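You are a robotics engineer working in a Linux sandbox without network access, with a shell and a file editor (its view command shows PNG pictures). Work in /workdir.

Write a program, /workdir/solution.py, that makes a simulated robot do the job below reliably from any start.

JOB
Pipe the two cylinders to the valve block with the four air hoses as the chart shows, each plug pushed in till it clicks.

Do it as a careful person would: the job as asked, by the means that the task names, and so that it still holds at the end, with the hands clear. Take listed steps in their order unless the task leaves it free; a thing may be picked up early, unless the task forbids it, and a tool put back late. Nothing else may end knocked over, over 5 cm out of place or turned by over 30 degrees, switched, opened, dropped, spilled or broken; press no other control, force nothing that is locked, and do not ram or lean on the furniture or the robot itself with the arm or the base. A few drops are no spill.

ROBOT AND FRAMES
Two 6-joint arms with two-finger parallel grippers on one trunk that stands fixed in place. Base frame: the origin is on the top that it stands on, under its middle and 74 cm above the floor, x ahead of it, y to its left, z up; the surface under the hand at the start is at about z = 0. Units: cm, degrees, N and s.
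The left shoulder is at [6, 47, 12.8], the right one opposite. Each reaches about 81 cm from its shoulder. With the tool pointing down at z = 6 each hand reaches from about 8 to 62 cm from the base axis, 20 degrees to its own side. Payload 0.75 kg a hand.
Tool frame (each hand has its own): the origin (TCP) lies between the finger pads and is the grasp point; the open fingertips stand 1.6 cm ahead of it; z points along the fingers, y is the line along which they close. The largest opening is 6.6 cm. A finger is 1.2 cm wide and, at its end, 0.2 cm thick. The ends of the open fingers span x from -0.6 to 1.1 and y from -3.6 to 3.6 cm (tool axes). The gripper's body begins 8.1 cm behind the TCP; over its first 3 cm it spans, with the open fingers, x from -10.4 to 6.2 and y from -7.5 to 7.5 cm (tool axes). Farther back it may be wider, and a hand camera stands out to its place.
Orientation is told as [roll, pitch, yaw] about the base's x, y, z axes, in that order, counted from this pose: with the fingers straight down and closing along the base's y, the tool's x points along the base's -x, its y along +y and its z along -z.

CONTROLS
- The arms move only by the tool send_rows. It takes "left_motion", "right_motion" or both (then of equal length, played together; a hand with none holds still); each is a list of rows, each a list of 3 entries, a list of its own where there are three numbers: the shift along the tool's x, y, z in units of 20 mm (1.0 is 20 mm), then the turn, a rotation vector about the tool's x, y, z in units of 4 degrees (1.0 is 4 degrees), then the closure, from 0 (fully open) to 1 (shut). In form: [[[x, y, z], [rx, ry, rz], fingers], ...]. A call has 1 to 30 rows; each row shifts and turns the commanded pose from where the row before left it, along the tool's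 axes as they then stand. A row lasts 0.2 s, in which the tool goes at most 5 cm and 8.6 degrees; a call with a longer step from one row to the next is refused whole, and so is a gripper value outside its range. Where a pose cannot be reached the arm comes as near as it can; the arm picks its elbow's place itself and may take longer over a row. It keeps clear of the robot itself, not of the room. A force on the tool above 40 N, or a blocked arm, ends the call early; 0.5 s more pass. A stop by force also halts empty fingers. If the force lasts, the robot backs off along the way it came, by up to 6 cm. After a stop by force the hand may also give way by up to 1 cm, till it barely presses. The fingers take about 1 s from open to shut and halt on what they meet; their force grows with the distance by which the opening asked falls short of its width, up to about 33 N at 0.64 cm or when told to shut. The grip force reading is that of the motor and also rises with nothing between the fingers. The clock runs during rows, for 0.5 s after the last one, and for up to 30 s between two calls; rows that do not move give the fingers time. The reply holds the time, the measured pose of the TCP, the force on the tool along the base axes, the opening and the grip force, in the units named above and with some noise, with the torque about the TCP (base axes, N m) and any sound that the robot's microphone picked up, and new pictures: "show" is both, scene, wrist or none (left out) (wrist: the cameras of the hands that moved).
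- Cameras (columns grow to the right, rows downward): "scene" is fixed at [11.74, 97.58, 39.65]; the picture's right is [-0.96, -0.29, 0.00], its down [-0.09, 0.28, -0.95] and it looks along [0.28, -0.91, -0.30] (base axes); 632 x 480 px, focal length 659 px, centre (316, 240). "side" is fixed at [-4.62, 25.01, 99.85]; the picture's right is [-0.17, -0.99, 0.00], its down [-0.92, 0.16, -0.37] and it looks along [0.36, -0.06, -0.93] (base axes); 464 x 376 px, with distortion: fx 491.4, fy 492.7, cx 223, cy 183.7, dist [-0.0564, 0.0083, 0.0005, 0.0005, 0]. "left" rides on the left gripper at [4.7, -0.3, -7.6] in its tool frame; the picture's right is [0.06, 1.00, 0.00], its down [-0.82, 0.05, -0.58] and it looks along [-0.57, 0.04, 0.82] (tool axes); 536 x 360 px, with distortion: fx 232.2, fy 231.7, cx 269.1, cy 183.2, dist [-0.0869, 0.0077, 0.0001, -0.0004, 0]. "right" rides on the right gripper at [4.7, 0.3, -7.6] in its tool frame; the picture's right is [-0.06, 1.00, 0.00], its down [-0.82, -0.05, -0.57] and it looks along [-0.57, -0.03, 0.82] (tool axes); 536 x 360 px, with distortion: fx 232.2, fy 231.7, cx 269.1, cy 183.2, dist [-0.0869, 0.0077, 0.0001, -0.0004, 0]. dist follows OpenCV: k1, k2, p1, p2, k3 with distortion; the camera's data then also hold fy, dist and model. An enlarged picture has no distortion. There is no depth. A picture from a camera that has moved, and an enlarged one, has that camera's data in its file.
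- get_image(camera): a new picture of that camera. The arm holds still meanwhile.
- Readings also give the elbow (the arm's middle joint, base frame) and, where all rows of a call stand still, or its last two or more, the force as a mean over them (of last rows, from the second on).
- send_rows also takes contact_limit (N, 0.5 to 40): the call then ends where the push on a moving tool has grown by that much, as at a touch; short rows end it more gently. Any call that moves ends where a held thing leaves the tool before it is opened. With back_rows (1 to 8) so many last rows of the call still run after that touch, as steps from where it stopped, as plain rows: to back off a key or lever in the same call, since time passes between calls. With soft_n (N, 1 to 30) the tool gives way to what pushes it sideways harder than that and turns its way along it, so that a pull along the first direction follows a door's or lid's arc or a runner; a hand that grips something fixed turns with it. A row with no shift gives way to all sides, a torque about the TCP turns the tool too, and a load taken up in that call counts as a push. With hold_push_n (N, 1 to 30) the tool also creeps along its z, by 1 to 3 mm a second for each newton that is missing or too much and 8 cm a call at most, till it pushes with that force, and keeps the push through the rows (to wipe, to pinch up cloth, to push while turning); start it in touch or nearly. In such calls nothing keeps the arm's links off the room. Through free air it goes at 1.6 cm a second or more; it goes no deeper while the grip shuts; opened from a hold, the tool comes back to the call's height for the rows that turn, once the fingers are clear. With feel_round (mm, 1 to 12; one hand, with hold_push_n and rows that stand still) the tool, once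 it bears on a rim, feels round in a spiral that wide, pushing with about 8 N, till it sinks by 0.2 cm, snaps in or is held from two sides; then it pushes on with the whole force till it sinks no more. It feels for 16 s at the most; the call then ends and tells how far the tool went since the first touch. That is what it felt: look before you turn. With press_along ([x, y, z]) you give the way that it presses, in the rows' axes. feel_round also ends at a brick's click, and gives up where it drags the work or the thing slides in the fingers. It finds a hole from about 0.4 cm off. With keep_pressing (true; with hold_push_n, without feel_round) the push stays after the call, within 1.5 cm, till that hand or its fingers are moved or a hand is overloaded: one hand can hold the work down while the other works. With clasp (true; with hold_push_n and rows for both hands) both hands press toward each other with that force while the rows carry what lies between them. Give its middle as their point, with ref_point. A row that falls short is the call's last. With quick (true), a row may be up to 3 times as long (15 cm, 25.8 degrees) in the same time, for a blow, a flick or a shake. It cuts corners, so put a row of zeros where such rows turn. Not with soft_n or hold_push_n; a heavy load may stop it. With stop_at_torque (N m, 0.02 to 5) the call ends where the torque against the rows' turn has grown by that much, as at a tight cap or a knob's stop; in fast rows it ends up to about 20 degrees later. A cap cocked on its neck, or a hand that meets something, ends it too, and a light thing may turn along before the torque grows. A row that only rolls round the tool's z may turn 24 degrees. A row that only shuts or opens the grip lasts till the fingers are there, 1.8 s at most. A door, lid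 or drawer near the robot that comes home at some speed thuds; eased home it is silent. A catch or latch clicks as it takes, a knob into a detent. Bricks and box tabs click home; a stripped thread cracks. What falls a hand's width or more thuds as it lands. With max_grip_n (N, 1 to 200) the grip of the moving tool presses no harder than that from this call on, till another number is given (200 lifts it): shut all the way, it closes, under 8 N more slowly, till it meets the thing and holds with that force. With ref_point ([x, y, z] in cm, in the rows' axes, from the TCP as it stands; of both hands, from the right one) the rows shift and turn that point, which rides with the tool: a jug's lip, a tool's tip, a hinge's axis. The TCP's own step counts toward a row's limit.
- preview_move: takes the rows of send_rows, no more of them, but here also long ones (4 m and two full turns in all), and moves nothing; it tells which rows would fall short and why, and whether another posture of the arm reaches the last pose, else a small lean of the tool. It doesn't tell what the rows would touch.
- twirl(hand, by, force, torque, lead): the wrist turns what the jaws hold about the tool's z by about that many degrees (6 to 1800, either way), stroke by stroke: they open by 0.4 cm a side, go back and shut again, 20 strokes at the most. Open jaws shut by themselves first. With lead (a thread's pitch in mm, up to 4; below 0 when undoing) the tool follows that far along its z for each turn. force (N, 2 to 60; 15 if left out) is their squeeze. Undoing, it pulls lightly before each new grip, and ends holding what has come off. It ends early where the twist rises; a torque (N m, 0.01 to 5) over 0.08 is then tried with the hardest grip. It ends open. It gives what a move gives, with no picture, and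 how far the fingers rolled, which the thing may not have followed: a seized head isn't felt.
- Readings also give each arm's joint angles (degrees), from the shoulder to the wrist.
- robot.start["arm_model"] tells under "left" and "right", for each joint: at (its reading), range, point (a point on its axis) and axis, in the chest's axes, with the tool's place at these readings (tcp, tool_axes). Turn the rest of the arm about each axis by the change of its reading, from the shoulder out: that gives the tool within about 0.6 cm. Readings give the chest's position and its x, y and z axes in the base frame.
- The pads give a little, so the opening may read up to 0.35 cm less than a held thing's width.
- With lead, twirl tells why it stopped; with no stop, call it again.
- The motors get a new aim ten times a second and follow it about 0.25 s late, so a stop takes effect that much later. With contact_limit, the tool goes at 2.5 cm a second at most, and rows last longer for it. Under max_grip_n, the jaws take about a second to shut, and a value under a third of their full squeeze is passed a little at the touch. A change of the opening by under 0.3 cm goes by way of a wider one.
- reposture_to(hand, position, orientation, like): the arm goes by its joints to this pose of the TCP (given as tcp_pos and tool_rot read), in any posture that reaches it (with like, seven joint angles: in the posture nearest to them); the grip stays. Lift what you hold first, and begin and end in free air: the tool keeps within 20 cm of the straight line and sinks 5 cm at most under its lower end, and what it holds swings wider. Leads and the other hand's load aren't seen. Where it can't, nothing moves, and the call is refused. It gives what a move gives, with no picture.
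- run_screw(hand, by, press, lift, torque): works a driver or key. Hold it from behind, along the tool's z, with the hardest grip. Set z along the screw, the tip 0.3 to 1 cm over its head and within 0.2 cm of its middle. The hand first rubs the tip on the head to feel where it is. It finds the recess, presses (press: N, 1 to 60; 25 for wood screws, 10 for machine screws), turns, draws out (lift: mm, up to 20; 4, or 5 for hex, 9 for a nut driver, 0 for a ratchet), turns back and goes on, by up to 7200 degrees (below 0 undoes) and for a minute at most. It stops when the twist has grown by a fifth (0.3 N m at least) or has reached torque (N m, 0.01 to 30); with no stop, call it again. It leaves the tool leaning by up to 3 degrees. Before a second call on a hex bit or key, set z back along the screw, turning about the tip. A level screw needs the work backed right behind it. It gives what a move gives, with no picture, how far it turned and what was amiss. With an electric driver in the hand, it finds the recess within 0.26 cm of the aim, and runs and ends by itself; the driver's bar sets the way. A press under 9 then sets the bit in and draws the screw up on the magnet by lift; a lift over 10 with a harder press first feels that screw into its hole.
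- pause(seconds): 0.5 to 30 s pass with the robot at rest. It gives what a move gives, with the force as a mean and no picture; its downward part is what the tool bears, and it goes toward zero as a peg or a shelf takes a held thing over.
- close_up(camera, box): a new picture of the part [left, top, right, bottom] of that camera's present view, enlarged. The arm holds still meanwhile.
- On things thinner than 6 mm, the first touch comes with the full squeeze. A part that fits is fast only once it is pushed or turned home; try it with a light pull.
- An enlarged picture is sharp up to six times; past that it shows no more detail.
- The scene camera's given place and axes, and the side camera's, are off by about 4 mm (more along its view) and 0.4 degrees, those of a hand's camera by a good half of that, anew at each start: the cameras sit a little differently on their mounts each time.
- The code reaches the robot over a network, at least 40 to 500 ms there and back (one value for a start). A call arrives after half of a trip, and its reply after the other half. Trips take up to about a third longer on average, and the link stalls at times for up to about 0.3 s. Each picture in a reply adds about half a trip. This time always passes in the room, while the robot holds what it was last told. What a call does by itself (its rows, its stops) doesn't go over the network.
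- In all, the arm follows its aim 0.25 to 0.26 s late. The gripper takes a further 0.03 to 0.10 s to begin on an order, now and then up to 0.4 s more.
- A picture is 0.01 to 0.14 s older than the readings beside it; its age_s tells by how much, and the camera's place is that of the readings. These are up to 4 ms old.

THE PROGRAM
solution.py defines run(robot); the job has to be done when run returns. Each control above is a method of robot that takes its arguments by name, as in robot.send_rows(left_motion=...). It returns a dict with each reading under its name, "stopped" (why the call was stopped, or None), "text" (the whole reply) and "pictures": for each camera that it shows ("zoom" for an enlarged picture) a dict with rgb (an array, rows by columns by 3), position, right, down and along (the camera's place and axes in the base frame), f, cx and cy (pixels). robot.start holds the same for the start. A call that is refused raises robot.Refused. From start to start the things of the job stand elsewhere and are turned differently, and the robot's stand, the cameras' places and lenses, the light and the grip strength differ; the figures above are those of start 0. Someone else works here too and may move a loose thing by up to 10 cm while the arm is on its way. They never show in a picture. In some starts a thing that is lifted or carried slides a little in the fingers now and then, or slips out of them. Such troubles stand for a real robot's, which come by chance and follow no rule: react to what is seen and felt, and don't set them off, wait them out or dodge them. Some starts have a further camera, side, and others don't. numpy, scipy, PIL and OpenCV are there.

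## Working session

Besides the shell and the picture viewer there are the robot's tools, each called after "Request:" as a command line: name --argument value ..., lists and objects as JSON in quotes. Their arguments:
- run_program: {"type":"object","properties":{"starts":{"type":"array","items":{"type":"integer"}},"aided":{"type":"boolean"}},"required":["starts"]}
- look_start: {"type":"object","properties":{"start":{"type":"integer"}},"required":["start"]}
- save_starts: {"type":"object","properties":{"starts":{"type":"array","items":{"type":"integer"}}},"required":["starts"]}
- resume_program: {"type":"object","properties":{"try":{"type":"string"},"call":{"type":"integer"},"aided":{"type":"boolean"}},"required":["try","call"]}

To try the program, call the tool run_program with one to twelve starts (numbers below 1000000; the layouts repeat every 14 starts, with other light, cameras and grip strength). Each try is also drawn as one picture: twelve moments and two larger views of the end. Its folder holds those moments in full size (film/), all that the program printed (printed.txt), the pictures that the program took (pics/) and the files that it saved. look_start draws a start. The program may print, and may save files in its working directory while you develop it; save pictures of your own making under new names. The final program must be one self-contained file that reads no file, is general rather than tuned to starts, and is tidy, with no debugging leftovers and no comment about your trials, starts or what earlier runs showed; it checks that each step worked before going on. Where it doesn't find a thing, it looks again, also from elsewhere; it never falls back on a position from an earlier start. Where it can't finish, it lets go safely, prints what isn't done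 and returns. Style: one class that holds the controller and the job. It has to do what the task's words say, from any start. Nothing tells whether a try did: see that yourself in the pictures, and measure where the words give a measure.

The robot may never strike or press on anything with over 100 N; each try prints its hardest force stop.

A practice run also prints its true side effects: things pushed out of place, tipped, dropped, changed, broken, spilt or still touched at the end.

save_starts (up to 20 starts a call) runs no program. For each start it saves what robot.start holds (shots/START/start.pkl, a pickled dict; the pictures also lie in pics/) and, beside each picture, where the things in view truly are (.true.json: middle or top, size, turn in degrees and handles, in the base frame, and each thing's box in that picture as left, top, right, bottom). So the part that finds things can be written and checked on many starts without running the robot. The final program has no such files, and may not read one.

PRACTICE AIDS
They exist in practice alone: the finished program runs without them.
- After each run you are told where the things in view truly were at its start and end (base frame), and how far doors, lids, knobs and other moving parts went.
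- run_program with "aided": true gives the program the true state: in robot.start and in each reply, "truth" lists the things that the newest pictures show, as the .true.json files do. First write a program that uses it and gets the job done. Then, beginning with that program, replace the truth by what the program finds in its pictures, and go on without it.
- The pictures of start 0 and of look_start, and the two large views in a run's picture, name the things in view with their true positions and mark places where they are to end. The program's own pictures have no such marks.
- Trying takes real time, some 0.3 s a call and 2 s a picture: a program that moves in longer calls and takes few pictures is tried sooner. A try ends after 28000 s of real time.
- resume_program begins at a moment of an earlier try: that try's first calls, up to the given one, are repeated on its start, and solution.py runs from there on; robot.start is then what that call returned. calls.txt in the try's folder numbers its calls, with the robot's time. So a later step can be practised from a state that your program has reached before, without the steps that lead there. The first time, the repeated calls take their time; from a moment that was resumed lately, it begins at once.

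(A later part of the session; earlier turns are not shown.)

```bash
cd /workdir; cat dev/p1_geo.py
```

```text
from types import SimpleNamespace

import cv2
import numpy as np
from scipy import ndimage
from scipy.optimize import least_squares, linear_sum_assignment
from scipy.spatial.transform import Rotation

UP = np.array([0.0, 0.0, 1.0])
COLOURS = ('black', 'blue', 'red', 'yellow')

# The plate, in its own frame: the origin lies on the table under the middle of the valve row.
PORTS = {'1': (0, 5.4), '2': (0, 1.8), '3': (0, -1.8), '4': (0, -5.4),
         'LID DOWN': (5.6, 16.5), 'LID UP': (-0.8, 16.5),
         'LIFT DOWN': (5.6, -16.5), 'LIFT UP': (-0.8, -16.5)}
PORT_TOP = 4.6
# From right to left, so that the hand, which comes from the left, keeps out of the finished loops.
ORDER = ('LIFT DOWN', 'LIFT UP', '4', '1', '3', '2', 'LID UP', 'LID DOWN')
FITTINGS = np.array(
    [[-5.3, 9.7, -23, 23, 0, 0.8], [-2.8, 6.3, -7.6, 7.6, 0, 3.8], [3, 6.2, -6.6, 6.6, 0, 5],
     [2.4, 3.6, -9.8, 9.8, 1.6, 2.8]]
    + [box for y in (-16.5, 16.5) for box in ([-4, 7.6, y - 1.6, y + 1.6, 0, 3.9],
                                              [7.6, 10.2, y - 0.6, y + 0.6, 1.6, 2.8])]
    + [[x - 0.9, x + 0.9, y - 0.9, y + 0.9, 0, PORT_TOP] for x, y in PORTS.values()])

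# Turned parts as (place along the axis, radius). A plug's axis runs from its middle to its pin.
BARREL = ((1.235, 0.555), (1.15, 0.632), (-1.16, 0.632), (-1.36, 0.485))
PIN = ((2.21, 0.15), (1.98, 0.27), (1.235, 0.27))
FERRULE = ((-1.36, 0.41), (-2.16, 0.29))
COLLAR = ((0, 0.72), (-0.06, 0.828), (-0.3, 0.828))
MOUTH = ((0, 0.395),)
PLUG_RADIUS, PLUG_HALF, HOSE_RADIUS = 0.65, 2.2, 0.3

# The chart: its lower edge ahead of the valve row, its size, and each port's dot as (to the left, up the board).
CHART_EDGE, CHART_HALF_WIDTH, CHART_LENGTH, CHART_LEAN = 25.2, 21.0, 30.5, 31
CHART_DOTS = {'1': (4.55, 16.25), '2': (1.55, 16.25), '3': (-1.55, 16.25), '4': (-4.55, 16.25),
              'LID DOWN': (13.8, 21), 'LID UP': (13.8, 15.5), 'LIFT DOWN': (-13.8, 21), 'LIFT UP': (-13.8, 15.5)}

# The arms.
SHOULDERS = {'left': np.array([6.0, 47.0, 12.8]), 'right': np.array([6.0, -47.0, 12.8])}
UPPER_ARM, FOREARM, HAND, ELBOW_OFFSET = 30.585, 30.0, 19.97, 11.227
JOINT_LOW = np.array([-175, -104, 2, -175, -105, -175.0])
JOINT_HIGH = np.array([175, 70, 178, 175, 126, 175.0])
JOINT_PLAY = np.array([0.12, 0.5, 0.3, 0, 0, 0])
JOINT_SLIGHT = np.array([0.04, 0.15, 0.07, 0, 0, 0])
JOINT_STIFFNESS = np.array([1.0, 3.5, 3.5, 0.95, 2.8, 1.0])  # N m per degree
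FLANGE = np.array([[0, 0, 1.0], [0, 1, 0], [-1, 0, 0]])
FINGERS_DOWN = np.diag([-1.0, 1.0, -1.0])
FULL_OPENING = 6.6
GRIP_ANGLE = 60
GRIP_AHEAD = 1.2
WINDING_TILT = 20
FINGER_END = np.array([0.15, 0, 1.6])
FINGERTIPS = np.array([[0.88, -3.3, 1.6], [0.88, 3.3, 1.6]])
FINGER_SECTIONS = ((1.6, -0.6, 0.9, 0, 0.2), (0.4, -0.8, 1.2, 0, 0.8), (-1, -1.1, 1.5, 0.1, 1.4),
                   (-2.5, -1.4, 1.9, 0.3, 2), (-4, -1.8, 2.3, 0.5, 2.4), (-5.5, -2, 2.6, 0.7, 2.6),
                   (-7, -1.5, 1.5, 0.8, 2.6))
HAND_BOXES = (((-2.2, 2.4), (-7.5, 7.5), (-10.8, -8.1), (3, 9, 2)), ((4, 6.2), (-1.2, 1.2), (-9.6, -7.5), (2, 2, 2)),
              ((-10.4, -4), (-2.3, 2.3), (-12.5, -8.6), (4, 3, 2)), ((-2.7, 2.7), (-3, 3), (-21, -13), (2, 2, 3)))

HELD_ALONG = np.array([np.sin(np.radians(GRIP_ANGLE)), 0, np.cos(np.radians(GRIP_ANGLE))])
HELD_CENTRE = UP * GRIP_AHEAD + HELD_ALONG * 0.15
TRAVEL_HEIGHT = 17
RIGHT_REST = np.array([25, -40, 25.0]), FINGERS_DOWN

# Poses to look from: the tool's place on the plate, with its yaw, tilt and roll.
CALIBRATION_POSES = {'left': ((3, 9, 20, 10, -10, 30), (3, -6, 20, 0, 0, 20), (3, 1, 20, 5, -5, -25),
                              (5, 4, 22, -45, -10, -25), (-5, 9, 23, -30, 30, 20), (-12, 10, 29, -40, 30, 25)),
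                     'right': ((1, -15, 27, 0, 5, 10), (9, -16, 27, 0, -10, 45), (1, -12, 25, 5, 10, 40),
                               (3, -11, 21, 15, 0, 45), (2, -14, 25, 50, 5, 30))}
CHART_POSES = ((2, 3, 25, 0, 70), (0, 14, 26, -25, 60), (6, 0, 27, 0, 62), (4, 8, 23, -12, 68))
EDGE_POSES = ((10, -5, 24, -35, 12), (15, 24, 27, 0, 0))
CATCH_POSES = ((6, 0, 0, 0), (9, 0, 0, 8), (9, 4, -35, 15), (12, 7, -40, 25), (14, 10, -40, 35))
SURVEY_POSES = ((13, 19, 29, 0, 0), (14, 31, 27, 0, 0), (14, 4, 27, 0, 0), (2, 16, 30, 0, -5), (4, -4, 28, 0, -5),
                (20, 28, 26, 20, 10), (-6, 4, 30, 0, -10), (12, -12, 25, -20, 5))


# Geometry

def unit(v):
    return np.asarray(v, float) / np.linalg.norm(v)


def turn(axis, degrees=1.0):
    return Rotation.from_rotvec(np.asarray(axis, float) * np.radians(degrees)).as_matrix()


def spin(axis, degrees):
    """Rotation about base axis 0, 1 or 2."""
    c, s = np.cos(np.radians(degrees)), np.sin(np.radians(degrees))
    i, j = (axis + 1) % 3, (axis + 2) % 3
    m = np.eye(3)
    m[i, i], m[i, j], m[j, i], m[j, j] = c, -s, s, c
    return m


def turn_between(a, b):
    """Rotation vector in degrees, about the axes of a, that turns a into b."""
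    return Rotation.from_matrix(a.T @ b).as_rotvec(degrees=True)


def angle_between(a, b):
    return np.degrees(np.arccos(np.clip(unit(a) @ unit(b), -1, 1)))


def level(degrees):
    return spin(2, degrees)[:, 0]


def heading_of(v):
    return np.degrees(np.arctan2(v[1], v[0]))


def frame_of(along, across):
    across = unit(across - along * (across @ along))
    return np.array([along, across, np.cross(along, across)]).T


def grip_axes(along, across, angle=GRIP_ANGLE):
    """Tool axes that hold a plug pointing along, with the jaws closing across it."""
    return frame_of(along, across) @ spin(1, 90 - angle)


def tool_axes(yaw, tilt, roll=0):
    """Fingers that lean by tilt from straight down toward the heading yaw."""
    return spin(2, yaw) @ spin(1, -tilt) @ spin(0, roll) @ FINGERS_DOWN


def box_corners(box):
    return lattice(box[0:2], box[2:4], box[4:6], (2, 2, 2))


def poses_between(start, end, step, degrees=6):
    twist = turn_between(start[1], end[1])
    count = int(np.ceil(max(1, np.linalg.norm(end[0] - start[0]) / step, np.linalg.norm(twist) / degrees)))
    return [(start[0] + (end[0] - start[0]) * t, start[1] @ turn(twist, t)) for t in np.arange(1, count + 1) / count]


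def lattice(x, y, z, counts):
    spans = [np.linspace(*span, n) for span, n in zip((x, y, z), counts)]
    return np.array(np.meshgrid(*spans)).reshape(3, -1).T


def turned(profile):
    """Points on the surface of a turned part."""
    angles = np.linspace(0, 2 * np.pi, 48, endpoint=False)
    return np.vstack([np.c_[np.full(48, s), r * np.cos(angles), r * np.sin(angles)] for s, r in profile])


def finger_points(opening):
    """The corners of the two fingers, in the tool's frame."""
    return np.array([[[x, side * (opening / 2 + y), z] for z, x0, x1, y0, y1 in FINGER_SECTIONS
                      for x in (x0, x1) for y in (y0, y1)] for side in (-1, 1)])
```

```bash
cd /workdir; cat dev/p2_see.py
```

```text
from p1_geo import *


# Pictures. A view holds a white-balanced picture, its lens, and the camera's place and axes.

def camera_pose(picture):
    u, _, v = np.linalg.svd(np.array([picture['right'], picture['down'], picture['along']]).T)
    return np.array(picture['position'], float), u @ v


def bent(view, flat):
    k1, k2 = view.bend[:2]
    square = np.minimum((flat ** 2).sum(-1, keepdims=True), 4)
    return flat * (1 + square * (k1 + square * k2))


def project(view, points):
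    local = (points - view.place) @ view.axes
    return bent(view, local[..., :2] / np.maximum(local[..., 2:], 0.1)) * view.focal + view.middle


def sight(view, pixels):
    """Directions in which the pixels look."""
    flat = seen = (pixels - view.middle) / view.focal
    for _ in range(12):
        flat = flat + seen - bent(view, flat)
    rays = np.concatenate([flat, np.ones_like(flat[..., :1])], -1) @ view.axes.T
    return rays / np.linalg.norm(rays, axis=-1, keepdims=True)


def on_plane(view, pixels, point, normal=UP):
    rays = sight(view, pixels)
    return view.place + rays * ((point - view.place) @ normal / (rays @ normal))[..., None]


def sample(image, pixels):
    """The image's values at a two-dimensional array of pixels."""
    return cv2.remap(image, pixels.astype(np.float32), None, cv2.INTER_LINEAR, borderMode=cv2.BORDER_REPLICATE)


def in_picture(view, pixels, margin=0):
    return ((pixels >= margin) & (pixels <= np.array(view.rgb.shape[1::-1]) - 1 - margin)).all(-1)


def grey_gains(rgb):
    """The factors that take the colour cast out of a picture of mostly grey things."""
    logs = np.log(rgb[::2, ::2].reshape(-1, 3) + 2.0)
    logs = logs[(logs.mean(1) > np.log(55)) & (logs.max(1) < np.log(250))]
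    casts = logs - logs.mean(1, keepdims=True)
    cast = np.median(casts, 0)
    for _ in range(3):
        off = np.linalg.norm(casts - cast, axis=1)
        cast = casts[off <= np.percentile(off, 60)].mean(0)
    return np.exp(-cast).astype(np.float32)


def tint(rgb, colour):
    """How much each pixel has of a colour: as a level that mixes linearly, and as a likeness from 0 to 1."""
    r, g, b = np.moveaxis(rgb, -1, 0)
    if colour == 'black':
        bright = rgb.max(-1)
        grey = np.clip(2 - (bright - rgb.min(-1)) / (0.25 * bright + 8), 0, 1)
        return -bright, np.clip(1.9 - bright / (0.42 * np.percentile(bright, 75) + 5), 0, 1) * grey
    amount, purity, full = {'red': (r - (g + b) / 2, r - np.maximum(g, b) - abs(g - b), 0.3),
                            'yellow': ((r + g) / 2 - b, np.minimum(r, g) - b - abs(r - g) / 2, 0.35),
                            'blue': (b - r, np.minimum(b - r, 2 * (g - r)), 0.4)}[colour]
    return amount, np.clip(purity / (rgb.max(-1) + 8) / full * 1.3 - 0.3, 0, 1)


def outline(view, place_points, part, spacing=3.0):
    """Points on the silhouette of a turned part, in its own frame, with their outward normals in the picture."""
    points = turned(part)
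    pixels = project(view, place_points(points))
    hull = cv2.convexHull(pixels.astype(np.float32), returnPoints=False).ravel()
    hull = np.r_[hull, hull[0]]
    sides = np.diff(pixels[hull], axis=0)
    lengths = np.linalg.norm(sides, axis=1) + 1e-9
    ends = np.r_[0, np.cumsum(lengths)]
    stops = np.linspace(0, ends[-1], int(np.clip(ends[-1] / spacing, 12, 300)), endpoint=False)
    side = np.searchsorted(ends, stops, 'right') - 1
    share = ((stops - ends[side]) / lengths[side])[:, None]
    normals = sides[side, ::-1] * [1, -1] / lengths[side, None]
    return points[hull[side]] * (1 - share) + points[hull[side + 1]] * share, normals, pixels[hull]


def outside(pixels, hulls, margin=2.0):
    return np.array([all(cv2.pointPolygonTest(hull.astype(np.float32), tuple(map(float, pixel)), True) < -margin
                         for hull in hulls) for pixel in pixels], bool)


def find_edges(amount, likeness, pixels, normals, reach, sign):
    """How far along each normal the best edge lies, and its strength. The tinted side is inside for sign 1,
    outside for sign -1; for sign 0 any edge counts."""
    steps = np.arange(-reach - 3, reach + 3.1, 0.5)
    across = pixels[:, None] + normals[:, None] * steps[:, None]
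    aside = normals[:, None, ::-1] * [1, -1]
    levels, likes = (sum(sample(image, across + aside * k) for k in (-1, 0, 1)) / 3 for image in (amount, likeness))
    fall = levels[:, 3:-7] - levels[:, 7:-3]
    change = np.clip((likes[:, :-10] - likes[:, 10:]) * sign, 0, 1) if sign else np.ones_like(fall)
    fall = np.maximum(fall * sign, 0) if sign else abs(fall)
    rows = np.arange(len(pixels))
    peaks = (fall[:, 1:-1] >= fall[:, :-2]) & (fall[:, 1:-1] >= fall[:, 2:])
    best = 1 + (peaks * (np.sqrt(fall) * change)[:, 1:-1] / (1 + (steps[6:-6] / reach) ** 2)).argmax(1)
    before, at, after = (fall[rows, best + k] for k in (-1, 0, 1))
    fine = np.clip((after - before) / (2 * np.maximum(2 * at - before - after, 1e-3)), -1, 1)
    strength = np.minimum(at / 12, 1) * np.minimum(change[rows, best] * 2, 1) * peaks[rows, best - 1]
    return steps[5 + best] + fine / 2, strength


def fit_parts(view, colour, parts, centre, frame, spread, start=np.zeros(5), reaches=(8, 5, 3, 2), hidden=()):
    """Fits turned parts, given as (profile, sign of the edge, weight), to the picture's edges. The five
    unknowns are shifts along the frame's axes and tilts about its last two; spread is how far each may be off."""
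    amount, likeness = tint(view.rgb, colour)
    grey = view.rgb.mean(-1)

    def placed(x, points):
        return centre + (x[:3] + points @ turn([0, x[3], x[4]]).T) @ frame.T

    x = np.array(start, float)
    for reach in reaches:
        found, covers = [], list(hidden)
        for profile, sign, weight in parts:
            points, normals, hull = outline(view, lambda p: placed(x, p), profile)
            pixels = project(view, placed(x, points))
            offsets, strength = find_edges(amount if sign else grey, likeness, pixels, normals, reach, sign)
            shown = in_picture(view, pixels, 4) & outside(pixels, hidden if sign else covers)
            found.append((points, normals, pixels + normals * offsets[:, None], strength * shown * weight))
            covers.append(hull)
        points, normals, edges, weights = (np.concatenate(column) for column in zip(*found))

        def misses(x):
            return ((project(view, placed(x, points)) - edges) * normals).sum(1)

        for _ in range(4):
            miss = misses(x)
            trust = np.sqrt(weights / (1 + (miss / (0.25 * reach)) ** 2)) / 0.9
            pull = 1 / spread / np.sqrt(1 + (x / spread / 2) ** 2)
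            slopes = np.array([(misses(x + d) - miss) * 1e3 for d in np.eye(5) / 1e3]).T
            x = x - np.linalg.lstsq(np.vstack([slopes * trust[:, None], np.diag(pull)]),
                                    np.r_[miss * trust, x * pull], rcond=None)[0]
    agree = (weights * (abs(misses(x)) < 1.2))[:len(found[0][0])]
    return SimpleNamespace(centre=placed(x, np.zeros(3)), along=frame @ turn([0, x[3], x[4]])[:, 0],
                           support=agree.mean(), hulls=covers[len(hidden):], dbg=(edges, weights, misses(x)))


def best_start(view, colour, profile, centre, frame, trials, margin=3.0):
    """Of the trial poses, given as for fit_parts, the one whose silhouette best encloses the colour."""
    likeness = cv2.GaussianBlur(tint(view.rgb, colour)[1], (0, 0), margin / 2)
    points, normals, _ = outline(view, lambda p: centre + p @ frame.T, profile, 2 * margin)
    turns = Rotation.from_rotvec(trials[:, 2:] * [0, 1, 1], degrees=True).as_matrix()
    pixels = project(view, centre + (trials[:, None, :3] + points @ turns.transpose(0, 2, 1)) @ frame.T)
    scores = (sample(likeness, pixels - normals * margin) - sample(likeness, pixels + normals * margin)).mean(1)
    return trials[scores.argmax()]


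def trial_poses(*spans):
    return np.array(np.meshgrid(*spans)).reshape(5, -1).T.astype(float)


def fit_held_plug(view, colour, centre, along):
    """The plug between the fingers. The view, the expected pose and the result are in the tool's frame."""
    frame = frame_of(along, np.eye(3)[1])
    trials = trial_poses(np.arange(-1.6, 1.61, 0.08), np.arange(-0.2, 0.21, 0.1), np.arange(-0.9, 0.91, 0.3), (-20, 0, 20), 0)
    start = best_start(view, colour, BARREL, centre, frame, trials)
    return fit_parts(view, colour, ((BARREL, 1, 1), (FERRULE, 0, 0.5), (PIN, 0, 0.5)), centre, frame,
                     np.array([1, 0.1, 0.5, 5, 2]), start * [1, 1, 1, 0.5, 1])


def fit_port(view, top, doubt, hidden=()):
    """The middle of the port that is expected at top."""
    frame = frame_of(UP, np.cross(UP, top - view.place))
    span = np.linspace(-doubt, doubt, int(doubt * 20) + 1)
    start = best_start(view, 'blue', COLLAR, top, frame, trial_poses(span, span, 0, 0, 0))
    return fit_parts(view, 'blue', ((COLLAR, 1, 1), (MOUTH, -1, 1)), top, frame,
                     np.array([0.1, 0.25, 0.2, 0.3, 0.3]), start, hidden=hidden)


def fit_lying_plug(view, colour, centre, along, doubt, hidden=()):
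    """The loose plug that is expected at centre, seen from above."""
    frame = frame_of(along, np.cross(UP, along))
    span = np.linspace(-doubt, doubt, 13)
    start = best_start(view, colour, BARREL, centre, frame, trial_poses(span, span, 0, 0, np.arange(-18, 19, 6)))
    return fit_parts(view, colour, ((BARREL, 1, 1), (FERRULE, 0, 0.5), (PIN, 0, 0.3)), centre, frame,
                     np.array([1, 1, 0.4, 2, 10]), start, hidden=hidden)


def covered(view, solids, grow=0):
    """A picture that is 1 where one of the convex solids shows."""
    mask = np.zeros(view.rgb.shape[:2], np.uint8)
    for points in solids:
        ahead = points[(points - view.place) @ view.axes[:, 2] > 0.8]
        if len(ahead) > 2:
            pixels = np.clip(project(view, ahead), -5000, 5000).astype(np.int32)
            cv2.fillConvexPoly(mask, cv2.convexHull(pixels), 1)
    return cv2.dilate(mask, np.ones((2 * grow + 1,) * 2, np.uint8)).astype(np.float32)


def find_lying_plugs(view, colour, hidden, doubtful, cell=0.16):
    """Plugs of a colour on the table as (score, centre, along): a barrel with a hose at one end only.
    The picture is masked where hidden, and counts less where doubtful."""
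    corner = np.r_[view.place[:2] - 36, PLUG_RADIUS]
    steps = np.arange(0, 72, cell)
    table = corner + np.stack([*np.meshgrid(steps, steps), np.zeros((len(steps),) * 2)], -1)
    pixels = project(view, table)
    slant = (table - view.place) @ view.axes
    shown = in_picture(view, pixels) & (slant[..., 2] > 0.55 * np.linalg.norm(slant, axis=-1))
    shown &= sample(hidden, pixels) < 0.5
    if not shown.any():
        return []
    flat = sample(view.rgb, pixels)
    amount, likeness = tint(flat, colour)
    if colour == 'black':
        filled = np.where(shown, -amount, np.median(-amount[shown])).clip(0, 255).astype(np.uint8)
        amount, least, cut = 1 + amount / (cv2.medianBlur(filled, 45) + 1.0), 0.55, 0.6
        amount = ndimage.grey_closing(amount, 3)
        likeness = 1 - np.max([tint(flat, other)[1] for other in COLOURS[1:]], 0)
    else:
        likeness, least, cut = ndimage.maximum_filter(likeness, 3), 15, 0.45
    strongest = ndimage.maximum_filter(cv2.GaussianBlur(amount * likeness * shown, (0, 0), 1.5), 13)
    likeness = (np.clip((amount / np.maximum(strongest, least) - cut) / 0.25, 0, 1) * likeness * shown).astype(np.float32)
    global DBG; DBG = flat, likeness, corner
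    blobs = cv2.GaussianBlur(likeness, (0, 0), 0.45 / cell)
    peaks = np.argwhere((blobs == ndimage.maximum_filter(blobs, 9)) & (blobs > 0.45))[:, ::-1]
    peaks = peaks[np.argsort(-blobs[peaks[:, 1], peaks[:, 0]])[:60]]
    shifts = (np.arange(-4, 5) + 1j * np.arange(-4, 5)[:, None]).ravel()
    headings = np.exp(1j * np.radians(np.arange(0, 360, 8)))
    found = []
    for peak in peaks:
        middles, ways = (a.reshape(-1, 1) for a in np.meshgrid(peak[0] + 1j * peak[1] + shifts, headings))

        def seen(along, across):
            spots = middles + ways * (np.array(along)[:, None] + 1j * np.array(across)).ravel() / cell
            return sample(likeness, np.stack([spots.real, spots.imag], -1)).reshape(-1, len(along), len(across))

        def line(sign):
            return seen(sign * np.array([2.5, 3.0, 3.5, 4.0]), np.arange(-0.6, 0.61, 0.2)).max(2).mean(1)

        body = seen((-1.1, -0.7, -0.3, 0.2, 0.6, 1), (-0.42, 0, 0.42))
        barrel = np.min([part.mean((1, 2)) for part in (body[:, :3], body[:, 3:], body[..., ::2])], 0)
        beside = seen((-0.9, -0.3, 0.3, 0.9), (-1, 1)).mean((1, 2)) + seen((-1.8, 1.65), (-0.55, 0.55)).mean((1, 2))
        scores = barrel - 0.6 * beside + 0.25 * (line(-1) - line(1)) - 0.2 * seen((-1.8, -1.6), (-0.15, 0, 0.15)).min((1, 2))
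        best = scores.argmax()
        middle, way = middles[best, 0] * cell, ways[best, 0]
        centre = corner + [middle.real, middle.imag, 0]
        score = scores[best] - 0.25 * sample(doubtful, project(view, centre[None, None]))[0, 0]
        found.append((score, centre, np.array([way.real, way.imag, 0])))
    found.sort(key=lambda plug: -plug[0])
    return [plug for k, plug in enumerate(found)
            if plug[0] > 0.5 and all(np.linalg.norm(plug[1] - better[1]) > 1.2 for better in found[:k])]


def find_fingertips(brightest, expected):
    """The outer corners of the two open fingers, in a picture that holds each pixel's brightest value."""
    corners = []
    for (u, v), inward in zip(expected, (1, -1)):
        offsets = np.stack(np.meshgrid(np.arange(-22, 22, 0.25), np.arange(-22, 22, 0.25)), -1)
        patch = sample(brightest, offsets + [u, v])
        dark = patch < (np.percentile(patch, 8) + np.percentile(patch, 60)) / 2
        labels = ndimage.label(ndimage.binary_opening(dark, iterations=2))[0]
        finger = offsets[labels == np.bincount(labels[labels > 0]).argmax()]
        corners.append(finger[(finger @ [0.54 * inward, -0.84]).argmax()] + [u, v])
    return np.array(corners)


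def find_rings(view):
    """Pixels of the holes in all blue rings."""
    r, b = view.rgb[..., 0], view.rgb[..., 2]
    blue = cv2.GaussianBlur((b - r) / (b + r + 30), (0, 0), 0.6)
    holes = []
    for threshold in (0.2, 0.27, 0.14):
        labels = ndimage.label(blue > threshold)[0]
        for number, box in enumerate(ndimage.find_objects(labels), 1):
            ring = labels[box] == number
            disc = ndimage.binary_fill_holes(ring)
            if not 35 < disc.sum() < 3000 or not 0 < (disc & ~ring).sum() < 0.35 * disc.sum():
                continue
            pixels = np.argwhere(disc)
            short, long = 2 * np.sqrt(np.linalg.eigvalsh(np.cov(pixels.T)))
            depth = np.maximum(0.9 * np.median(blue[box][ring]) - blue[box], 1e-6)
            hole = np.array(ndimage.center_of_mass(depth * (ndimage.binary_dilation(disc & ~ring) & disc)))
            round_enough = short > 0.4 * long and disc.sum() > 0.9 * np.pi * short * long
            centred = np.linalg.norm(hole - pixels.mean(0)) < 0.45 * long
            hole = hole[::-1] + [box[1].start, box[0].start]
            if round_enough and centred and all(np.linalg.norm(hole - other) > 3 for other in holes):
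                holes.append(hole)
    return np.array(holes).reshape(-1, 2)


def match_pattern(seen, model, most_turn, most_shift, tolerance):
    """Pairs (model index, seen index) for the similarity that lays most model points on seen ones."""
    seen, model = seen[:, 0] + 1j * seen[:, 1], model[:, 0] + 1j * model[:, 1]
    best, pairs = 0, []
    for a, b in zip(*np.triu_indices(len(model), 1)):
        for i, j in zip(*np.nonzero(~np.eye(len(seen), dtype=bool))):
            scale = (seen[j] - seen[i]) / (model[b] - model[a])
            shift = abs(seen[i] - model[a])
            if abs(np.log(abs(scale) + 1e-9)) > 0.25 or abs(np.angle(scale, deg=True)) > most_turn or shift > most_shift:
                continue
            gaps = abs((seen[i] + (model - model[a]) * scale)[:, None] - seen)
            allowed = tolerance + 0.08 * np.minimum(abs(model - model[a]), abs(model - model[b]))
            score = np.maximum(1 - (gaps.min(1) / allowed) ** 2, 0).sum() - 0.3 * shift / most_shift
            if score > best:
                best = score
                pairs = [(k, n) for k, n in enumerate(gaps.argmin(1))
                         if gaps[k, n] < allowed[k] and gaps[:, n].argmin() == k]
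    return pairs
```

```bash
cd /workdir; cat dev/p3_arm.py
```

```text
from p2_see import *


class Arm:
    """Drives the left arm and does the job. Poses are true ones: the readings corrected by the calibration."""

    def __init__(self, robot, side='left'):
        self.robot, self.side, self.shoulder = robot, side, SHOULDERS[side]
        self.now = robot.start
        self.closure = 0.0
        self.lag = np.zeros(6)
        self.body = np.vstack([lattice(*box) for box in HAND_BOXES])
        picture = robot.start['pictures'][self.side]
        self.gains = grey_gains(picture['rgb'])
        place, axes = self.reading()
        camera_place, camera_axes = camera_pose(picture)
        self.told_mount = axes.T @ (camera_place - place), axes.T @ camera_axes
        self.sightings = []
        self.fingertips = None
        self.adopt(np.r_[np.zeros(11), 23, 15, 0])
        self.chart = np.array([CHART_EDGE, 0, 0])
        self.wanted, self.seated = {}, {}
        self.held = None
        self.clicks = self.pops = 0

    def note(self, *words):
        pass

    # Kinematics

    def forward(self, q):
        base = spin(2, -q[0])
        elbow = self.shoulder + (base @ spin(1, q[1] + ELBOW_OFFSET))[:, 2] * UPPER_ARM
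        fore = base @ spin(1, q[1] + q[2] - 90)
        axes = fore @ spin(0, -q[3]) @ spin(1, q[4]) @ spin(0, -q[5]) @ FLANGE
        return elbow + fore[:, 0] * FOREARM + axes[:, 2] * HAND, axes

    def inverse(self, place, axes):
        """Joint angles for a pose, with the wrist bent forward."""
        wrist = place - axes[:, 2] * HAND - self.shoulder
        far = np.clip(np.linalg.norm(wrist), 1, UPPER_ARM + FOREARM - 1e-3)
        swing = heading_of(wrist)
        rise = 90 - angle_between(wrist, UP)
        upper = np.degrees(np.arccos((UPPER_ARM ** 2 + far ** 2 - FOREARM ** 2) / (2 * UPPER_ARM * far)))
        lower = np.degrees(np.arccos((FOREARM ** 2 + far ** 2 - UPPER_ARM ** 2) / (2 * FOREARM * far)))
        lift = 90 - rise - upper - ELBOW_OFFSET
        m = (spin(2, swing) @ spin(1, lower - rise)).T @ axes @ FLANGE.T
        return np.array([-swing, lift, lower - rise + 90 - lift, -np.degrees(np.arctan2(m[1, 0], -m[2, 0])),
                         np.degrees(np.arccos(np.clip(m[0, 0], -1, 1))), -np.degrees(np.arctan2(m[0, 1], m[0, 2]))])

    def carry_wrist(self, q, place, point=np.zeros(3)):
        """The first three joints that bring a point of the tool to place while the wrist's joints stay as in q."""
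        def where(angles):
            tcp, axes = self.forward(angles)
            return tcp + axes @ point

        q = q.copy()
        for _ in range(12):
            here = where(q)
            miss = place - here
            if miss @ miss < 1e-5:
                break
            slope = np.array([(where(q + d) - here) * 10 for d in np.eye(6)[:3] / 10]).T
            q[:3] += np.clip(np.linalg.solve(slope.T @ slope + 1e-4 * np.eye(3), slope.T @ miss), -10, 10)
        return q

    # Moving

    def call(self, name, **arguments):
        reply = getattr(self.robot, name)(**arguments)
        if self.side + '_tcp_pos' in reply:
            self.now = reply
        for line in reply['text'].splitlines():
            if line.startswith('heard'):
                self.clicks += 'snap' in line
                self.pops += 'pop' in line
        return reply

    def reading(self):
        axes = Rotation.from_euler('xyz', self.now[self.side + '_tool_rot'], degrees=True).as_matrix()
        return np.array(self.now[self.side + '_tcp_pos']), axes @ FINGERS_DOWN

    def joints(self):
        return self.inverse(*self.reading()) + self.offsets

    def pose(self):
        return self.forward(self.joints())

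    def force(self):
        return np.array(self.now[self.side + '_ft_force'])

    def opening(self):
        return self.now[self.side + '_gripper_width']

    def posture(self, place, axes):
        """The joint angles for a pose, or None where it is not within easy reach."""
        q = self.inverse(place, axes)
        read = q - self.offsets
        wrist = place - axes[:, 2] * HAND - self.shoulder
        easy = ((read > JOINT_LOW + 4).all() and (read < JOINT_HIGH - 3).all() and read[2] > 24 and read[4] > 18
                and np.hypot(*wrist[:2]) > 12)
        return q if easy else None

    def send(self, poses, **options):
        place, axes = self.reading()
        rows = []
        for goal in poses:
            for next_place, next_axes in poses_between((place, axes), goal, 4.8, 24 if options.get('quick') else 8.4):
                rows.append([(axes.T @ (next_place - place) / 2).tolist(),
                             (turn_between(axes, next_axes) / 4).tolist(), self.closure])
                place, axes = next_place, next_axes
        for first in range(0, len(rows), 30):
            reply = self.call('send_rows', **{self.side + '_motion': rows[first:first + 30]}, **options)
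            if reply['stopped']:
                self.lag = np.zeros(6)
                raise RuntimeError(reply['stopped'])
        return reply

    def follow(self, postures, **options):
        """Runs through postures. A joint that turns back is first led across the play of its friction.
        The lag is how far each joint's command lies ahead of the joint."""
        last = self.joints()
        play = before = np.clip(self.lag, -JOINT_PLAY, JOINT_PLAY)
        aims = []
        for q in postures:
            play = np.where(abs(q - last) > 0.03, np.sign(q - last) * JOINT_PLAY, play)
            aims.append(self.forward(q - self.offsets + play - before))
            last = q
        reply = self.send(aims, **options)
        self.lag = self.lag + play - before + last - self.joints() if len(aims) == 1 else play
        return reply

    def lead(self, lag):
        """Sets how far each joint's command lies ahead of the joint."""
        q = self.joints()
        self.send([self.forward(q - self.offsets + lag - self.lag)])
        self.lag = q + lag - self.joints()

    def relax(self):
        self.lead(np.zeros(6))

    def line(self, place, axes=None, step=3.0, **options):
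        start = self.pose()
        poses = poses_between(start, (place, start[1] if axes is None else axes), step)
        return self.follow([self.inverse(*pose) for pose in poses], **options)

    def shift(self, by, **options):
        return self.line(self.pose()[0] + by, **options)

    def grip(self, opening):
        self.closure = 1 - opening / FULL_OPENING
        return self.follow([self.joints()])

    def where(self, point):
        place, axes = self.pose()
        return place + axes @ point

    def nudge(self, point, by):
        """A small move of a point of the tool. The wrist, whose joints stick and slip, is left as it is."""
        q = self.joints()
        change = self.carry_wrist(q, self.where(point) + by, point) - q
        return self.follow([q + change * (abs(change) > JOINT_SLIGHT)])

    def dip(self, point):
        """How a point of the tool moves, and the shoulder turns, for 1 cm that the shoulder alone lowers it."""
        change = np.eye(6)[1] / 10
        place, axes = self.forward(self.joints() + change)
        way = place + axes @ point - self.where(point)
        return way / -way[2], change / -way[2]

    def creep(self, point, target, height, within=0.06, tries=6):
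        """Brings a point of the tool to a height from which the shoulder alone lowers it on to the target."""
        for _ in range(tries):
            way = self.dip(point)[0]
            miss = target - way * height - self.where(point)
            if np.linalg.norm(miss + way * miss[2]) < within and abs(miss[2]) < 0.1 + within:
                break
            self.nudge(point, miss * min(1, 1.5 / np.linalg.norm(miss)))

    def leg(self, start, end, arches):
        """Postures between two others: the wrist's joints turn evenly, the TCP runs straight or in an arch."""
        first, last = self.forward(start)[0], self.forward(end)[0]
        best = None
        for arch in arches:
            postures = [self.carry_wrist(start + (end - start) * t,
                                    first + (last - first) * t + UP * arch * min(1, 4 * t, 4 - 4 * t))
                        for t in np.linspace(0, 1, 21)[1:]]
            free = min(min(self.room(*self.forward(q), 3)) for q in postures[1:-2])
            if not ((postures - self.offsets > JOINT_LOW) & (postures - self.offsets < JOINT_HIGH)).all():
                free -= 10
            if best is None or free > best[0] + 0.3:
                best = free, postures
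            if free > 2:
                break
        if best[0] < 2: self.note('leg', round(best[0], 1), end.round())
        return best[1]

    def travel(self, *goals, arches=(0, 4, 8, 14), step=3.0):
        path = [self.joints()]
        for goal in goals:
            end = self.posture(*goal)
            if end is None:
                raise RuntimeError('a pose on the way is out of reach')
            path += self.leg(path[-1], end, arches)
        postures, last = [], self.forward(path[0])
        for a, b in zip(path, path[1:]):
            for t in np.arange(1, 13) / 12:
                q = a + (b - a) * t
                pose = self.forward(q)
                if np.linalg.norm(pose[0] - last[0]) > step or np.linalg.norm(turn_between(last[1], pose[1])) > 6:
                    postures.append(q)
                    last = pose
        return self.follow(postures + [path[-1]])

    # Room to move

    def on_plate(self, x, y, z=0.0):
        return self.origin + self.plate_axes @ [x, y, z]

    def over_plate(self, x, y, z, yaw, tilt, roll=0):
        return self.on_plate(x, y, z), self.plate_axes @ tool_axes(yaw, tilt, roll)

    def reachable(self, spots):
        return (self.over_plate(*spot) for spot in spots if self.posture(*self.over_plate(*spot)) is not None)

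    def port(self, name):
        return self.on_plate(*PORTS[name], PORT_TOP)

    def board(self):
        """The middle of the chart's lower edge, and its axes: backward, to the left and up the board."""
        return self.on_plate(*self.chart[:2]), self.plate_axes @ spin(2, self.chart[2]) @ spin(1, CHART_LEAN)

    def clearance(self, points):
        """Distance of each point from the fittings, the chart and the robot's own post and base."""
        local = (points - self.origin) @ self.plate_axes
        boxes = np.vstack([FITTINGS] + [[x - 0.7, x + 0.7, y - 0.7, y + 0.7, PORT_TOP, 9]
                                        for x, y in (PORTS[name] for name in self.seated)])
        out = np.maximum(boxes[:, 0::2] - local[:, None], local[:, None] - boxes[:, 1::2])
        fittings = (np.linalg.norm(np.maximum(out, 0), axis=2) + np.minimum(out.max(2), 0)).min(1)
        place, axes = self.board()
        board = (points - place) @ axes
        chart = np.maximum.reduce([-board[:, 0], abs(board[:, 1]) - CHART_HALF_WIDTH, board[:, 2] - CHART_LENGTH])
        post = np.hypot(points[:, 0], points[:, 1]) - 6
        base = np.hypot(*(points - self.shoulder)[:, :2].T) - np.where(points[:, 2] < 10, 11, 7)
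        return np.minimum.reduce([fittings, chart, post, base])

    def room(self, place, axes, opening):
        body = place + self.body @ axes.T
        fingers = place + finger_points(opening).reshape(-1, 3) @ axes.T
        return min(self.clearance(body).min(), body[:, 2].min()), self.clearance(fingers).min()

    # Looking and calibrating

    def look(self, at=None, times=1.0):
        """A view of the hand's camera, enlarged round a place where one is given."""
        if at is None:
            picture = self.call('get_image', camera=self.side)['pictures'][self.side]
        else:
            whole = self.placed(self.view_of(self.robot.start['pictures'][self.side]), self.joints() - self.offsets)
            size = np.array(whole.rgb.shape[1::-1])
            half = size / times / 2
            middle = np.clip(project(whole, at), half, size - half)
            box = [int(edge) for edge in (*(middle - half), *(middle + half))]
            picture = self.call('close_up', camera=self.side, box=box)['pictures']['zoom']
        return self.view_of(picture)

    def view_of(self, picture):
        place, axes = camera_pose(picture)
        axes = axes @ self.told_mount[1].T
        view = SimpleNamespace(rgb=picture['rgb'] * self.gains, bend=picture.get('dist', (0, 0)),
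                               focal=np.array([picture['f'], picture.get('fy', picture['f'])]),
                               middle=np.array([picture['cx'], picture['cy']]))
        return self.placed(view, self.inverse(place - axes @ self.told_mount[0], axes))

    def placed(self, view, read):
        place, axes = self.forward(read + self.offsets)
        return SimpleNamespace(**{**vars(view), 'read': read, 'tool': (place, axes),
                                  'place': place + axes @ self.mount[0], 'axes': axes @ self.mount[1]})

    def in_hand(self, view):
        return SimpleNamespace(**{**vars(view), 'place': self.mount[0], 'axes': self.mount[1]})

    def adopt(self, x):
        """Takes a calibration: five joint offsets, the camera's shift and turn, the plate's place and yaw."""
        self.calibration = x
        self.offsets = np.r_[0, x[:5]]
        self.mount = self.told_mount[0] + x[5:8], turn(x[8:11]) @ self.told_mount[1]
        self.origin, self.plate_axes = np.r_[x[11:13], 0], spin(2, x[13])

    def calibrate(self):
        """Fits the calibration to all sightings and returns their typical miss in pixels."""
        spread = np.r_[0.7, 0.7, 4, 4, 4, [0.25] * 3, [0.3] * 3, 1e3, 1e3, 1e3]

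        def misses(x):
            self.adopt(x)
            parts = [project(self.placed(view, view.read), np.array([self.port(name) for name in names])) - pixels
                     for view, names, pixels in self.sightings]
            if self.fingertips is not None:
                parts.append((project(self.in_hand(self.sightings[0][0]), FINGERTIPS) - self.fingertips) / 2)
            return np.concatenate(parts).ravel()

        fit = least_squares(lambda x: np.r_[misses(x) / 0.4, x / spread], self.calibration, loss='soft_l1', f_scale=2)
        return np.percentile(abs(misses(fit.x)), 75)

    def sight_ports(self, view):
        """Names the rings in a view and calibrates with them."""
        first = not self.sightings
        pixels = find_rings(view)
        seen = on_plane(view, pixels, UP * PORT_TOP)
        pairs = match_pattern(seen, np.array([self.port(name) for name in PORTS]), *((60, 30) if first else (15, 6)), 0.5)
        if len(pairs) < (6 if first else 5):
            return False
        self.sightings.append((view, [list(PORTS)[k] for k, _ in pairs], pixels[[n for _, n in pairs]]))
        miss = self.calibrate()
        self.note('ports', len(pairs), round(miss, 2), self.calibration)
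        return True

    def find_plate(self, poses):
        """Looks for the ports from these poses, then calibrates the arm on them from further ones."""
        self.closure = 0.0
        for pose in poses:
            self.travel(pose)
            view = self.look()
            gains = grey_gains(view.rgb)
            self.gains, view.rgb = self.gains * gains, view.rgb * gains
            if self.sight_ports(view):
                break
        else:
            raise RuntimeError('the plate was not found')
        brightest = view.rgb.max(-1)
        for pose in self.reachable(CALIBRATION_POSES[self.side]):
            self.travel(pose, step=3.5)
            view = self.look()
            self.sight_ports(view)
            brightest = np.maximum(brightest, view.rgb.max(-1))
        self.fingertips = find_fingertips(brightest, project(self.in_hand(view), FINGERTIPS))
        miss = self.calibrate()
        self.note('calibrated', len(self.sightings), round(miss, 2), self.calibration)
        if len(self.sightings) < 4 or miss > 1.5:
            raise RuntimeError(f'the {self.side} arm could not be calibrated on the ports')
```

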